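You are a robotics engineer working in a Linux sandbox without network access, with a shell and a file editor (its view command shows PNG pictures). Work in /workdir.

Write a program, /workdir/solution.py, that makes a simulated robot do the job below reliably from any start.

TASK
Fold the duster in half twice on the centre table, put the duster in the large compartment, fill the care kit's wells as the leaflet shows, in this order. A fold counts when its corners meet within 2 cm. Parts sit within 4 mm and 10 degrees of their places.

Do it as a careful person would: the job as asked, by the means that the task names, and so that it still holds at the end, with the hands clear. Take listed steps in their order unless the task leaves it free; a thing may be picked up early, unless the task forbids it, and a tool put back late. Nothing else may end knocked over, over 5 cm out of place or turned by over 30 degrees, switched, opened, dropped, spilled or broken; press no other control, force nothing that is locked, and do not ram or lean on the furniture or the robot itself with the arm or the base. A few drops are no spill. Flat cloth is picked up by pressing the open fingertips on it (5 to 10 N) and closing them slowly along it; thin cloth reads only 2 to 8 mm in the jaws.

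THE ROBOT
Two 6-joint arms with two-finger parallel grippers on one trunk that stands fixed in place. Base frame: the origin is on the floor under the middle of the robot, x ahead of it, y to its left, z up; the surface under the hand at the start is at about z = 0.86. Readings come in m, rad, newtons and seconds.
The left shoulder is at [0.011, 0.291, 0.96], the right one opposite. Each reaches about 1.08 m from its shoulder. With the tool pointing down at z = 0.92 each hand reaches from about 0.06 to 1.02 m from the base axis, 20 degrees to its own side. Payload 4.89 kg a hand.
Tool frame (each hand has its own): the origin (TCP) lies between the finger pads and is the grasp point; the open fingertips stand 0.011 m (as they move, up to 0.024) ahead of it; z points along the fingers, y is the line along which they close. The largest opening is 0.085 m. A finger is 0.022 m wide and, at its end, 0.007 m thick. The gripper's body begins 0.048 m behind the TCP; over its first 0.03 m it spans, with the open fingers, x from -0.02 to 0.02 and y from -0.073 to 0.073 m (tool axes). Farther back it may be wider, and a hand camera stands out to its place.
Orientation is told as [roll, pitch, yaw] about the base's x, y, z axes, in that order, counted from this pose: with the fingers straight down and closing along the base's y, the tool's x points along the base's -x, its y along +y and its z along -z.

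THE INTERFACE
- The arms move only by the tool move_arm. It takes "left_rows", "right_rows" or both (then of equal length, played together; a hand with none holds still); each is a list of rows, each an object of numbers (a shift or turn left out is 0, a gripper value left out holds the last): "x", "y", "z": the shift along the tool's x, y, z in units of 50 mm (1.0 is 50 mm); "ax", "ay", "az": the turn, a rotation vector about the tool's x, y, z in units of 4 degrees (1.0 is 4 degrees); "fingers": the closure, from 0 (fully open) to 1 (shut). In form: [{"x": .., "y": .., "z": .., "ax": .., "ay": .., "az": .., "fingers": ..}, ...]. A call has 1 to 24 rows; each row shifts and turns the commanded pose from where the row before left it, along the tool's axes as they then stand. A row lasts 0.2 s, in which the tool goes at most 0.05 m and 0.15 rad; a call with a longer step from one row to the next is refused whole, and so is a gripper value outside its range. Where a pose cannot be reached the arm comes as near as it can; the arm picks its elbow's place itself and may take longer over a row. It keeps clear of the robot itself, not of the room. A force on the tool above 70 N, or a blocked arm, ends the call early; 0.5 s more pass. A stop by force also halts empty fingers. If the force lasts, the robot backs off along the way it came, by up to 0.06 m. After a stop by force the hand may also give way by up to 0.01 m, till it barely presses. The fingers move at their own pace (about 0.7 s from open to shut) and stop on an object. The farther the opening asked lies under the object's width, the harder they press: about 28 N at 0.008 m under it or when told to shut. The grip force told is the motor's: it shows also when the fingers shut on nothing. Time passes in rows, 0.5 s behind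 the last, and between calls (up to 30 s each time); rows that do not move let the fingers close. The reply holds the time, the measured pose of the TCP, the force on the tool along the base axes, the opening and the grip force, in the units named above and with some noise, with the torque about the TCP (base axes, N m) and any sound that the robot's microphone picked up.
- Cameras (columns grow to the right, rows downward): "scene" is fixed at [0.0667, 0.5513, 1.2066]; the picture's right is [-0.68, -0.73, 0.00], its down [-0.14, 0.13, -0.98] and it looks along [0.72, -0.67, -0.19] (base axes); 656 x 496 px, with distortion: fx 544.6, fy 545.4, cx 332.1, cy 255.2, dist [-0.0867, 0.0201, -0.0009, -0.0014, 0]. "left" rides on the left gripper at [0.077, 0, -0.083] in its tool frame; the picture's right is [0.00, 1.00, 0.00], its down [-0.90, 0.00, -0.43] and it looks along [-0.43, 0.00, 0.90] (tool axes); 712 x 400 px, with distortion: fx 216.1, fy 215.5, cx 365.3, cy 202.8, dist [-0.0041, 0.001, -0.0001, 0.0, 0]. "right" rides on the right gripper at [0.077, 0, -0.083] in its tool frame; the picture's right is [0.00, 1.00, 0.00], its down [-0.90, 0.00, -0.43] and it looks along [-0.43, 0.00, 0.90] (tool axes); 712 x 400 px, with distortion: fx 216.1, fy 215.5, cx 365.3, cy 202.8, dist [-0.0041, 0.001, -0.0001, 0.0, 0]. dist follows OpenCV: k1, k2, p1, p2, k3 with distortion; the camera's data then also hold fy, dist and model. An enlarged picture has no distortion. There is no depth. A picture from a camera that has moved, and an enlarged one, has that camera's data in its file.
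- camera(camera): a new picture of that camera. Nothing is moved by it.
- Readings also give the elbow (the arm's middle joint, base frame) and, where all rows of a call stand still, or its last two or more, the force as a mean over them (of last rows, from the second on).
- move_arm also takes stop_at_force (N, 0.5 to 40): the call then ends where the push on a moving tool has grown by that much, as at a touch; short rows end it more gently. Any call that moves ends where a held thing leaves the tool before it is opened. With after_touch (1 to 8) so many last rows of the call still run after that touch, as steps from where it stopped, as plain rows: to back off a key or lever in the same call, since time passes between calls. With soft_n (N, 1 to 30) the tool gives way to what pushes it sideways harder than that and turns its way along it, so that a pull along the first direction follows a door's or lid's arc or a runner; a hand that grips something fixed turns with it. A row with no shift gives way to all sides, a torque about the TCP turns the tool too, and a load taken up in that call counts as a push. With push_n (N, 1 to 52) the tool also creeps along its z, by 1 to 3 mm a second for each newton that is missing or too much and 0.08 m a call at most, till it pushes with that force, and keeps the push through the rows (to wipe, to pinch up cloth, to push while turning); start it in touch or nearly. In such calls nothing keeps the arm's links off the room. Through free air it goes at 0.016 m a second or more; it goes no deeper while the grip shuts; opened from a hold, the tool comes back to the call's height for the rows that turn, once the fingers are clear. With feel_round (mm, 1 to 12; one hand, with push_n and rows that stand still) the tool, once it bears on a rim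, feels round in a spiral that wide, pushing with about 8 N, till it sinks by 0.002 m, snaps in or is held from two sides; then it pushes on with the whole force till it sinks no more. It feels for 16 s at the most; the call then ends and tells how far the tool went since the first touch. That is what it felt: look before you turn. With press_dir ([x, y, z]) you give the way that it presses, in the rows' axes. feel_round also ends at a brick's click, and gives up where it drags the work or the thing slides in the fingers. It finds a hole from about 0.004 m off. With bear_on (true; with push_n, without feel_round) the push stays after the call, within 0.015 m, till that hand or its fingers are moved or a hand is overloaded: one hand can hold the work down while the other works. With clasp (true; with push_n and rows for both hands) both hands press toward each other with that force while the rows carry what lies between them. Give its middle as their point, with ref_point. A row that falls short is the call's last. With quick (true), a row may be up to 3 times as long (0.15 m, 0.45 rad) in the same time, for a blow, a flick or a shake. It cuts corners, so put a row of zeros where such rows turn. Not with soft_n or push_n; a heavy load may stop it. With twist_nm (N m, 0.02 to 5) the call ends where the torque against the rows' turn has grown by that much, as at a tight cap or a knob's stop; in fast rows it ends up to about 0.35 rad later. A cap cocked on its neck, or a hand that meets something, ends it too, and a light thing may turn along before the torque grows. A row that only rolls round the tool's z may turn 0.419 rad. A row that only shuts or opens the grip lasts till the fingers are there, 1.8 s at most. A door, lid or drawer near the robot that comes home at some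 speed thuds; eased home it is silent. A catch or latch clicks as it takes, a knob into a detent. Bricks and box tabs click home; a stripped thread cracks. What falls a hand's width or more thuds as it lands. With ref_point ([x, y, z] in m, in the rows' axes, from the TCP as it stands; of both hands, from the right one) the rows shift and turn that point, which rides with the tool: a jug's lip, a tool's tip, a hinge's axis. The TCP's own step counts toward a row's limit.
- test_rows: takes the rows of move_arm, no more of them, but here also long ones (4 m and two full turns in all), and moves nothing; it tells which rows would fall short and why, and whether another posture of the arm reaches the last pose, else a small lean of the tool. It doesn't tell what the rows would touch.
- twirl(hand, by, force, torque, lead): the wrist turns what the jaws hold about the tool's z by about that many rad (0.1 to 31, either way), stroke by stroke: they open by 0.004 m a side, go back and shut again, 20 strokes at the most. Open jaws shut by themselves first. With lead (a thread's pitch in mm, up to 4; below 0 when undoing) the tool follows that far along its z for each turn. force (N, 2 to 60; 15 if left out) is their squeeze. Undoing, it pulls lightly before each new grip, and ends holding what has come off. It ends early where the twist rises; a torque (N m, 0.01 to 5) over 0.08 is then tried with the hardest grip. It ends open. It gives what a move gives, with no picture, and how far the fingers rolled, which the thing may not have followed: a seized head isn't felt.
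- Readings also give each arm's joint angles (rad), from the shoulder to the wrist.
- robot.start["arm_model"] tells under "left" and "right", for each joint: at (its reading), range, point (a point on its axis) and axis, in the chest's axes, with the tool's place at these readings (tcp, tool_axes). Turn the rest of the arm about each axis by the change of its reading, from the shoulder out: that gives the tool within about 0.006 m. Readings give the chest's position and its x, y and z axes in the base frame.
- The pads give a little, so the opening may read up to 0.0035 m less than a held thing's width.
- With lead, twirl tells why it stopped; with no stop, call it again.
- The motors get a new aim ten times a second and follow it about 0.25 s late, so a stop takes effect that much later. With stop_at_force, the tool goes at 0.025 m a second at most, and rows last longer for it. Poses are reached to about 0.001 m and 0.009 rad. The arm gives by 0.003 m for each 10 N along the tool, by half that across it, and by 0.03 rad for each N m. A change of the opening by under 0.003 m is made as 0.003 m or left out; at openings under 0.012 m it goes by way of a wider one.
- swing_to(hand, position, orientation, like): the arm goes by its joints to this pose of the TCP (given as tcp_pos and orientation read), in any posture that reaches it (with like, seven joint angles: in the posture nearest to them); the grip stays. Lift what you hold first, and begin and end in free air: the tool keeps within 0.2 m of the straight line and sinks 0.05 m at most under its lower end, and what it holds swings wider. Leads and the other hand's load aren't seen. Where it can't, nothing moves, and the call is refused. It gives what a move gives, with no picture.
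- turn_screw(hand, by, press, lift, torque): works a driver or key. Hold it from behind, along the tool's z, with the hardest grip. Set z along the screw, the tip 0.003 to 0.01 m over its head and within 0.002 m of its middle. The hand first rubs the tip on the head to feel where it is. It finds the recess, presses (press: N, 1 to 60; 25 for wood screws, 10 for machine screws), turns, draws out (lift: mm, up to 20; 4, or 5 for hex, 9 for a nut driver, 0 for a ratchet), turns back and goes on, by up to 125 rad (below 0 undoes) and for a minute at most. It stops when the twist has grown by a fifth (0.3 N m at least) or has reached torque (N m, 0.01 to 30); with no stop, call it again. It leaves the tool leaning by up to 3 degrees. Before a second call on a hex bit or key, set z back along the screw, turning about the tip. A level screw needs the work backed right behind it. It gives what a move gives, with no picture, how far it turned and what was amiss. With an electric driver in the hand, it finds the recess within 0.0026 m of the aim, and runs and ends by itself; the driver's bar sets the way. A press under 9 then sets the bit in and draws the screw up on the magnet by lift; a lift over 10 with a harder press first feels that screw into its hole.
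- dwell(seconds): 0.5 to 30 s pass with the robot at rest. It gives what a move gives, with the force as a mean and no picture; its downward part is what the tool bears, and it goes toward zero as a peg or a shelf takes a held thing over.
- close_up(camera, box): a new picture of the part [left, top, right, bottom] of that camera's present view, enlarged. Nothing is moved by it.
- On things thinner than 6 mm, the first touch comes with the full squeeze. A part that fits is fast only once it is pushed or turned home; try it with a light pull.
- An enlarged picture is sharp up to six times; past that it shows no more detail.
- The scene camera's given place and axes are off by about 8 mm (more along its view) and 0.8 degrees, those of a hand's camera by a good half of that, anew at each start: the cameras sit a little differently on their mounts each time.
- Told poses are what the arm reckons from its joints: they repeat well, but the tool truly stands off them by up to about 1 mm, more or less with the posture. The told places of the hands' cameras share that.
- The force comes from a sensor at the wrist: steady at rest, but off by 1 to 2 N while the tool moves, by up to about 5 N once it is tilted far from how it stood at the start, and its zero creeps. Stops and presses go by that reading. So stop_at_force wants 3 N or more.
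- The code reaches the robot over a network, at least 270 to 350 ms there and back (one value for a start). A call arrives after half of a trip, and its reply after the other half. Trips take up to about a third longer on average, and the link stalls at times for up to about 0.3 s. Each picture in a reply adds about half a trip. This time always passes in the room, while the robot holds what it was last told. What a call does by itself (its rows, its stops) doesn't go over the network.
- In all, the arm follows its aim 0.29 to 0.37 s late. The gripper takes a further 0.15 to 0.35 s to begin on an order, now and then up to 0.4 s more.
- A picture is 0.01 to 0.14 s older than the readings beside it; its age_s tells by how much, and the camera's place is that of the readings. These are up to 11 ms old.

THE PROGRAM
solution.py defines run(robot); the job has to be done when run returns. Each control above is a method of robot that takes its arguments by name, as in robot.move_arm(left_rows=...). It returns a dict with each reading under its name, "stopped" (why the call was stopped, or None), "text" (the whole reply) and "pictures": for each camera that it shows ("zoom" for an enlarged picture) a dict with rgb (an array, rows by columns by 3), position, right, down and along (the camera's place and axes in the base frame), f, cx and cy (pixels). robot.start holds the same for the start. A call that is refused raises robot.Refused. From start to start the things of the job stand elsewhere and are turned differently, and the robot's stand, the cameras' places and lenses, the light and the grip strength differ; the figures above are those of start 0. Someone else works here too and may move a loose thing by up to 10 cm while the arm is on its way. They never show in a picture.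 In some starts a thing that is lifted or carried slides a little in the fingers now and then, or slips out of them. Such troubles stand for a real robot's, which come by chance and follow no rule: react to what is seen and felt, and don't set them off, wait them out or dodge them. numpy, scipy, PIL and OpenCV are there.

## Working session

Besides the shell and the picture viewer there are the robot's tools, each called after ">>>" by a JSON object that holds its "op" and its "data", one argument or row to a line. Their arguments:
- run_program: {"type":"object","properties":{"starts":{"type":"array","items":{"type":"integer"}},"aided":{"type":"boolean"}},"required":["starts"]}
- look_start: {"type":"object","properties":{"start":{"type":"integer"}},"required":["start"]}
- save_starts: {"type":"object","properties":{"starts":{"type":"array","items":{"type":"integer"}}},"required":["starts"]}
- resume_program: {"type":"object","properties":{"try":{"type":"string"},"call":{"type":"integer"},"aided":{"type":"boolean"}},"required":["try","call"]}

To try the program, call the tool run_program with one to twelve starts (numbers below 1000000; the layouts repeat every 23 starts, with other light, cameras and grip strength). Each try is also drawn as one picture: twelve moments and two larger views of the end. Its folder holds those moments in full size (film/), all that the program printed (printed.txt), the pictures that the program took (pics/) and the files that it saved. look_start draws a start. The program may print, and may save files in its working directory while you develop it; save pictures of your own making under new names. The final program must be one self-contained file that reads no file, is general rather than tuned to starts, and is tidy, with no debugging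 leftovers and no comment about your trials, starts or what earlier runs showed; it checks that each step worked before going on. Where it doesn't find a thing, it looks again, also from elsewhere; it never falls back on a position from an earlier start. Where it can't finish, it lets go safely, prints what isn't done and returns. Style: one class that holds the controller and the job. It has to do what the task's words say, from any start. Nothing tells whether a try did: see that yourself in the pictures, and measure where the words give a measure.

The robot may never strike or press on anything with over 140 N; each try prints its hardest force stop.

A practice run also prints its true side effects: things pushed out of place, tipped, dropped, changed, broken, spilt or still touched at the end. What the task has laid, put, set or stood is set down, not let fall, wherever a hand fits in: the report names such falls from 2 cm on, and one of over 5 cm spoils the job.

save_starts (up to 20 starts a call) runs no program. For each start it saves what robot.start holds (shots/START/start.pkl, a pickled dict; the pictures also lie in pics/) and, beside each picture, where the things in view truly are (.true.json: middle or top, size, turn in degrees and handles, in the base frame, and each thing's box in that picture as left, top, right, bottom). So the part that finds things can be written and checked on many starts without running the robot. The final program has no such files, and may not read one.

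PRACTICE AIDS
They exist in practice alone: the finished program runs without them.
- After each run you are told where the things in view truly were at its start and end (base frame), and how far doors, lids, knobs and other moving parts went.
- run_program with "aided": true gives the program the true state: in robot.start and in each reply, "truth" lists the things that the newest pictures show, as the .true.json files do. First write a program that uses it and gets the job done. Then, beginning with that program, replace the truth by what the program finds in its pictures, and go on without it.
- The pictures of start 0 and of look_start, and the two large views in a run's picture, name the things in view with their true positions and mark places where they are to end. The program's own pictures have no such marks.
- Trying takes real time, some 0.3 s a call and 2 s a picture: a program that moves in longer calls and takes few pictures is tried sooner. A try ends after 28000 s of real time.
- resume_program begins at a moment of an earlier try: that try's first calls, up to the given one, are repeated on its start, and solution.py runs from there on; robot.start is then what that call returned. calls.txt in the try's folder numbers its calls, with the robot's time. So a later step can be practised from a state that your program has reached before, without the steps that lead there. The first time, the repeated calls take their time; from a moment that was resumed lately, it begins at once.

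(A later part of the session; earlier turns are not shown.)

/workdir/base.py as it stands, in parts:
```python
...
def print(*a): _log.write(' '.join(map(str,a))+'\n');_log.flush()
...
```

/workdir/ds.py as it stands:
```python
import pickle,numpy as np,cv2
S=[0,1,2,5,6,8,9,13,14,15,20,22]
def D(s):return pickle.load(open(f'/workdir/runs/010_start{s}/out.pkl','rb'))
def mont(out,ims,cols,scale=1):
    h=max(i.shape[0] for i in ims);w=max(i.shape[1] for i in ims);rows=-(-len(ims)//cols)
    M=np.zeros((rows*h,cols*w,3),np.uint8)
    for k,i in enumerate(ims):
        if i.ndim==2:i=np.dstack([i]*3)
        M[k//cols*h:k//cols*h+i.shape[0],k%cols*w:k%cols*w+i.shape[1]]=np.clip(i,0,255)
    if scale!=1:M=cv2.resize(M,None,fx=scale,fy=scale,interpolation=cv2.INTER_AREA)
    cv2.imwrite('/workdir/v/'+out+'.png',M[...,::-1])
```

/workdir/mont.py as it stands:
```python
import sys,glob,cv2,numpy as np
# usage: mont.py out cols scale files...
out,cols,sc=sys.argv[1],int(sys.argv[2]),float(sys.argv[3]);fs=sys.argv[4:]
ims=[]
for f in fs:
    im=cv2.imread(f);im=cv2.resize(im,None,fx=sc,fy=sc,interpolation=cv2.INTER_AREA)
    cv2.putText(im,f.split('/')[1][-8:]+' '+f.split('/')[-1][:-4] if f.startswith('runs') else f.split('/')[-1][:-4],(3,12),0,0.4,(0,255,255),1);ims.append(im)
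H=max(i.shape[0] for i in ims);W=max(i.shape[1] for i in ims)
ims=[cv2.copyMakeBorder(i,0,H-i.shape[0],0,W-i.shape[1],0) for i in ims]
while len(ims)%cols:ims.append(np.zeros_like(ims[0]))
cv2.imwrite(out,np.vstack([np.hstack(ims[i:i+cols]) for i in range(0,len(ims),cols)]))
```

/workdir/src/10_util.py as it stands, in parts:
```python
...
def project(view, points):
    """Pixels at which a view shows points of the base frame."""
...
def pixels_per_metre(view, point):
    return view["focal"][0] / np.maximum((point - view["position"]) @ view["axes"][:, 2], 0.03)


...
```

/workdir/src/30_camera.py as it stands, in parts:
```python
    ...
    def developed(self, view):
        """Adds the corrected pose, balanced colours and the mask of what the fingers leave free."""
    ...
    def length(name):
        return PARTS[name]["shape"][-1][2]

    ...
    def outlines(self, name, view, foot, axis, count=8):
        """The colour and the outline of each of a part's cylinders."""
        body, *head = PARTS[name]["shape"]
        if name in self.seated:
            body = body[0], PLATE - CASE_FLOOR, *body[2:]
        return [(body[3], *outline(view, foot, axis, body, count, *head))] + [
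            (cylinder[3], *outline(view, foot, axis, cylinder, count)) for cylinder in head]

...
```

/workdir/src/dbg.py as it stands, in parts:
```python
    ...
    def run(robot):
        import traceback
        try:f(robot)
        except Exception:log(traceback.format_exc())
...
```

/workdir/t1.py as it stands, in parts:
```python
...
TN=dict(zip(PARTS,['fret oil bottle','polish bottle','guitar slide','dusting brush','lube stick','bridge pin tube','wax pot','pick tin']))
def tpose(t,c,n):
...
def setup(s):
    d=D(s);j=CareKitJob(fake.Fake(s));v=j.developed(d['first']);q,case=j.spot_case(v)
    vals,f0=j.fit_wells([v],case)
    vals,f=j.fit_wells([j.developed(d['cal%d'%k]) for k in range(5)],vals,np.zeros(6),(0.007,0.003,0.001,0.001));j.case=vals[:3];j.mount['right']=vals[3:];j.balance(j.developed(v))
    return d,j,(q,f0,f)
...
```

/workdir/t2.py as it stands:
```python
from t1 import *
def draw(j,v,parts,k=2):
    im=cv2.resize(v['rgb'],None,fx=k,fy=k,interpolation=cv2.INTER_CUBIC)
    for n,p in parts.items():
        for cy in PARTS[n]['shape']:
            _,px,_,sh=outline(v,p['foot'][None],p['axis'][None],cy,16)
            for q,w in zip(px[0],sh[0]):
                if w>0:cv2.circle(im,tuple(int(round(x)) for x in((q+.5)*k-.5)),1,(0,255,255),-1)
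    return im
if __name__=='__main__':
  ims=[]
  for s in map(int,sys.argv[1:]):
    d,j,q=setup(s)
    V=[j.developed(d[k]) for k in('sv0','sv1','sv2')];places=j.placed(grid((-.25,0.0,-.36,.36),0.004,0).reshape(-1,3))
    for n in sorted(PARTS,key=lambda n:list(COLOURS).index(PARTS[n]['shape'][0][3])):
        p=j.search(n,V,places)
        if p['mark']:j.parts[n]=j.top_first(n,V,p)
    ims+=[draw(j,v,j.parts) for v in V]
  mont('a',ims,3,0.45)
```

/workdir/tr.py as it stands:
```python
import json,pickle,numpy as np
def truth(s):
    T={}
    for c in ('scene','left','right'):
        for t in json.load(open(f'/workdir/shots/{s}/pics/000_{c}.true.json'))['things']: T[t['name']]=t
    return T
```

View /workdir/v/a.png

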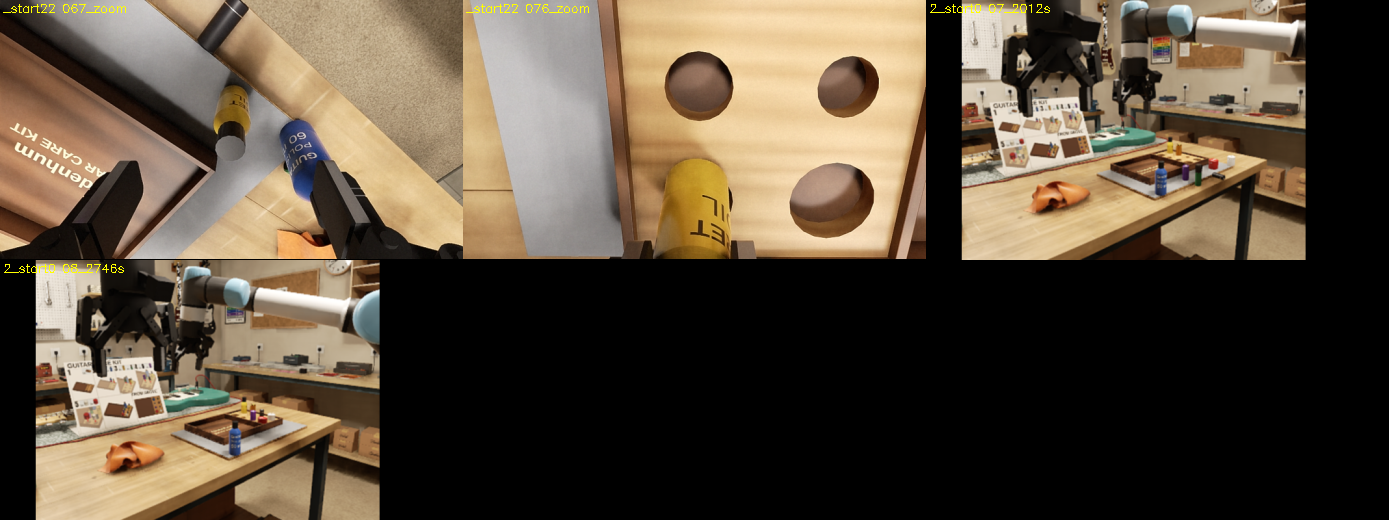

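```bash
cd /workdir; awk '$2>2713 && $2<2760' runs/012_start0/calls.txt | tr '\n' ';'; python3 - <<'E'
import glob,subprocess
fs=sorted(glob.glob('runs/012_start0/pics/*.png'),key=lambda f:int(f.split('/')[-1].split('_')[0]))
f=[x for x in fs if 1597<=int(x.split('/')[-1].split('_')[0])<=1642][:9]
print(f)
subprocess.run(['python3','mont.py','v/a.png','3','0.6']+f)
E
```

```text
1530 2713.4 s move_arm;1531 2714.6 s dwell;1532 2718.2 s move_arm;1533 2718.5 s close_up;1534 2720.1 s move_arm;1535 2723.5 s move_arm;1536 2725.5 s move_arm;1537 2727.7 s move_arm;1538 2730.1 s move_arm;1539 2731.3 s dwell;1540 2731.6 s close_up;1541 2733.8 s move_arm;1542 2735.0 s dwell;1543 2735.3 s close_up;1544 2737.7 s move_arm;1545 2738.9 s dwell;1546 2739.2 s close_up;1547 2744.5 s move_arm;1548 2745.8 s dwell;1549 2746.1 s close_up;1550 2748.5 s move_arm;1551 2749.8 s dwell;1552 2750.1 s close_up;1553 2752.6 s move_arm;1554 2753.9 s dwell;1555 2754.2 s close_up;1556 2759.9 s move_arm;['runs/012_start0/pics/1597_right.png', 'runs/012_start0/pics/1598_zoom.png', 'runs/012_start0/pics/1604_zoom.png', 'runs/012_start0/pics/1611_zoom.png', 'runs/012_start0/pics/1614_zoom.png', 'runs/012_start0/pics/1617_zoom.png', 'runs/012_start0/pics/1621_zoom.png', 'runs/012_start0/pics/1624_zoom.png', 'runs/012_start0/pics/1627_zoom.png']
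```

View /workdir/v/a.png

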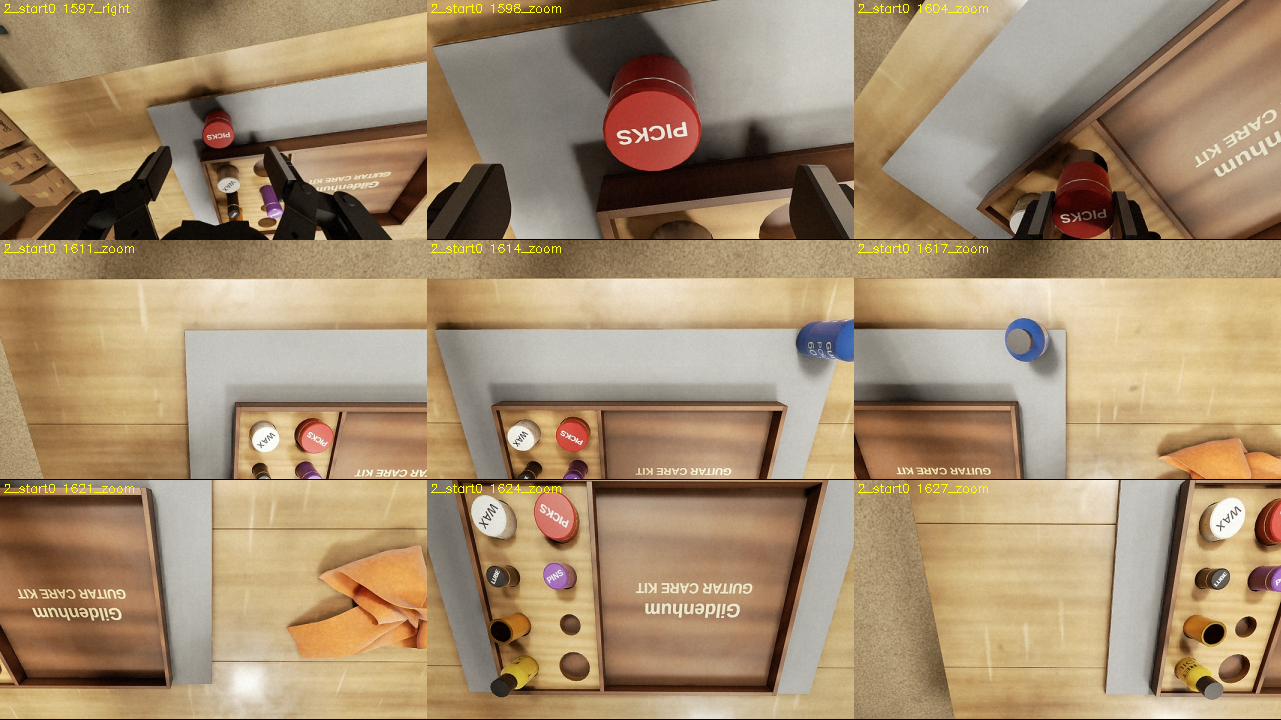

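```bash
cd /workdir; df -h . | tail -1; du -sh runs; cat t1.py t3.py | head -70; cat fake.py | head -60
```

```text
/dev/vda        252G  3.5G   78G   5% /
2.1G	runs
import sys,time
exec(''.join(open('src/'+f+'.py').read() for f in('00_head','10_util','20_motion','30_camera')))
from ds import *
import fake
TN=dict(zip(PARTS,['fret oil bottle','polish bottle','guitar slide','dusting brush','lube stick','bridge pin tube','wax pot','pick tin']))
def tpose(t,c,n):
    m=vec(*t['centre']);h=CareKitJob.length(n)
    if t['tilt']<5:a=UP
    else:
        a=heading(np.radians(t['yaw']+90))
        rel=m-c;out=vec(0,1,0) if rel[1]>.17 else vec(0,-1,0) if (rel[1]<-.3 and abs(a[1])>.7) else vec(-1,0,0)
        if t['tilt']<60:a=np.cos(np.radians(t['tilt']))*UP+np.sin(np.radians(t['tilt']))*out
        else:a=a*np.sign(a@out)
    return m,a
def setup(s):
    d=D(s);j=CareKitJob(fake.Fake(s));v=j.developed(d['first']);q,case=j.spot_case(v)
    vals,f0=j.fit_wells([v],case)
    vals,f=j.fit_wells([j.developed(d['cal%d'%k]) for k in range(5)],vals,np.zeros(6),(0.007,0.003,0.001,0.001));j.case=vals[:3];j.mount['right']=vals[3:];j.balance(j.developed(v))
    return d,j,(q,f0,f)
if __name__=='__main__':
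  for s in (map(int,sys.argv[1:]) if len(sys.argv)>1 else S):
    t0=time.time();d,j,q=setup(s);o=[]
    V=[j.developed(d[k]) for k in('sv0','sv1','sv2')];places=j.placed(grid((-.25,0.0,-.36,.36),0.004,0).reshape(-1,3))
    for n in sorted(PARTS,key=lambda n:list(COLOURS).index(PARTS[n]['shape'][0][3])):
        p=j.search(n,V,places)
        if p['mark']==0:o.append(n[:4]+' NONE');continue
        j.parts[n]=p=j.top_first(n,V,p);m,a=tpose(d['T'][TN[n]],d['c'],n);e=np.linalg.norm(j.middle(n)-m)*1000;an=np.degrees(np.arccos(min(1,a@p['axis'])))
        fl=max([q['mark'] for q in j.found if np.linalg.norm(q['foot']+q['axis']*j.length(n)/2-m)>.012 or abs(q['axis']@a)<.8]+[0]);o.append('%s %.0f>%.0f %.0f/%.0f%s'%(n[:4],p['mark']*100,fl*100,e,an,'!!' if e>5 or an>10 else ''))
    print(s,np.round(q,2),'%.0fs'%(time.time()-t0),' | '.join(o))
from t2 import *
# marks and errors starting from the true pose, survey views and close-ups
R={n:[] for n in PARTS};ims=[]
for s in S:
    d,j,q=setup(s);V=[j.developed(d[k]) for k in('sv0','sv1','sv2')]
    for n in PARTS:
        m,a=tpose(d['T'][TN[n]],d['c'],n);j.parts[n]={'foot':m-a*j.length(n)/2,'axis':a}
    for n in PARTS:
        t=j.parts[n];row=[]
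        C=[j.developed(d[k]) for k in(TN[n],TN[n]+'0',TN[n]+'1') if k in d]
        for W in(V,C):
            p=j.fit_part(n,W,[j.unhidden(v,n) for v in W],t['foot'],t['axis'])
            e=(p['foot']-t['foot']+(p['axis']-t['axis'])*j.length(n)/2)*1000
            row+=[*p['dbg'],*e,np.degrees(np.arccos(min(1,p['axis']@t['axis'])))]
        R[n].append(row)
np.set_printoptions(linewidth=200,suppress=True)
for n in R:
    x=np.array(R[n]);print('%-10s'%n,'min',np.round(x.min(0)[[0,1,6,7]],2),'med',np.round(np.median(x,0),2),'sd',np.round(x.std(0)[[2,3,4,8,9,10]],1))
# kinematic stand-in for the robot: catches coding errors before a real try
import pickle,numpy as np,json
from scipy.spatial.transform import Rotation as Rot
from tr import truth
D=np.diag([-1.,1,-1])
class Fake:
    class Refused(Exception):pass
    def __init__(s,k):
        s.start=pickle.load(open(f'/workdir/shots/{k}/start.pkl','rb'));s.start['truth']=list(truth(k).values());s.st={a:b for a,b in s.start.items() if a!='pictures'};s.n=0
    def move_arm(s,**kw):
        for h in('left','right'):
            rows=kw.get(h+'_rows',[]);assert len(rows)<=24;s.n+=len(rows)
            p=np.array(s.st[h+'_tcp_pos']);R=Rot.from_euler('xyz',s.st[h+'_orientation']).as_matrix()@D
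            for r in rows:
                d=np.array([r[k] for k in'xyz'])*0.05;a=np.radians([4*r['a'+k] for k in'xyz']);q=3 if kw.get('quick') else 1
                assert np.linalg.norm(d)<=0.05*q and np.linalg.norm(a)<=0.15*q,(d,a)
                p=p+R@d;R=R@Rot.from_rotvec(a).as_matrix()
                if 'fingers' in r:s.st[h+'_grip_width']=max(0.002,0.085*(1-r['fingers']))
            s.st[h+'_tcp_pos']=p.tolist();s.st[h+'_orientation']=Rot.from_matrix(R@D).as_euler('xyz').tolist()
        return dict(s.st)
    def dwell(s,**k):return dict(s.st)
    def camera(s,camera):return {'pictures':{camera:s.start['pictures'][camera]},'text':'','stopped':None}
    def close_up(s,camera,box):return {'pictures':{'zoom':s.start['pictures'][camera]},'text':'','stopped':None}
```

```bash
cd /workdir; cat > tmp/b.py <<'E'
from t1 import *
ims=[]
for s in S[:8]:
    d,j,q=setup(s);n='brush';m,a=tpose(d['T'][TN[n]],d['c'],n);foot=m-a*j.length(n)/2
    for k in (TN[n],TN[n]+'0',TN[n]+'1','sv1'):
        if k not in d: continue
        v=j.developed(d[k]);px=project(v,foot+0.06*a);r=int(0.04*pixels_per_metre(v,m));c=project(v,m).astype(int)
        if not(0<c[0]<712 and 0<c[1]<390):continue
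        h=v['hsv'][max(int(px[1])-3,0):int(px[1])+4,max(int(px[0])-3,0):int(px[0])+4].reshape(-1,3)
        px=project(v,foot+0.02*a);g=v['hsv'][max(int(px[1])-3,0):int(px[1])+4,max(int(px[0])-3,0):int(px[0])+4].reshape(-1,3)
        if len(h) and len(g):print(s,k[-3:],np.round(np.median(h,0),2),np.round(np.median(g,0),2))
        im=np.ascontiguousarray(v['rgb']).copy()
        for col,pts,pix,nn,sh in j.outlines(n,v,foot[None],a[None],16):
            for p,w in zip(pix[0],sh[0]):
                if w>0:cv2.circle(im,tuple(np.round(p).astype(int).tolist()),0,(255,0,255),-1)
        im=cv2.copyMakeBorder(im,400,400,400,400,0);ims.append(cv2.resize(im[400+c[1]-r:400+c[1]+r,400+c[0]-r:400+c[0]+r],(240,240),interpolation=cv2.INTER_CUBIC))
mont('a',ims[:12],6)
E
PYTHONPATH=.:$PYTHONPATH python3 tmp/b.py
```

```text
0 ush [24.8   0.3   0.44] [28.91  0.37  0.3 ]
0 sv1 [27.29  0.23  0.71] [27.42  0.23  0.72]
1 ush [26.53  0.25  0.47] [24.21  0.28  0.36]
1 sv1 [25.4   0.21  0.68] [26.99  0.26  0.35]
2 ush [29.75  0.28  0.49] [29.8   0.28  0.5 ]
2 sv1 [30.71  0.25  0.61] [37.66  0.35  0.24]
5 ush [28.46  0.26  0.56] [27.28  0.25  0.56]
5 sv1 [27.59  0.23  0.61] [27.4   0.34  0.3 ]
6 ush [26.61  0.27  0.57] [26.24  0.26  0.53]
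6 sv1 [25.32  0.23  0.67] [124.32   0.33   0.51]
8 ush [26.12  0.25  0.5 ] [25.46  0.24  0.52]
8 sv1 [25.97  0.21  0.62] [129.6    0.37   0.48]
9 ush [26.69  0.27  0.49] [27.64  0.26  0.51]
9 sv1 [27.15  0.26  0.5 ] [122.18   0.31   0.4 ]
13 ush [28.45  0.29  0.49] [28.78  0.28  0.51]
13 sv1 [28.03  0.24  0.67] [28.24  0.24  0.68]
```

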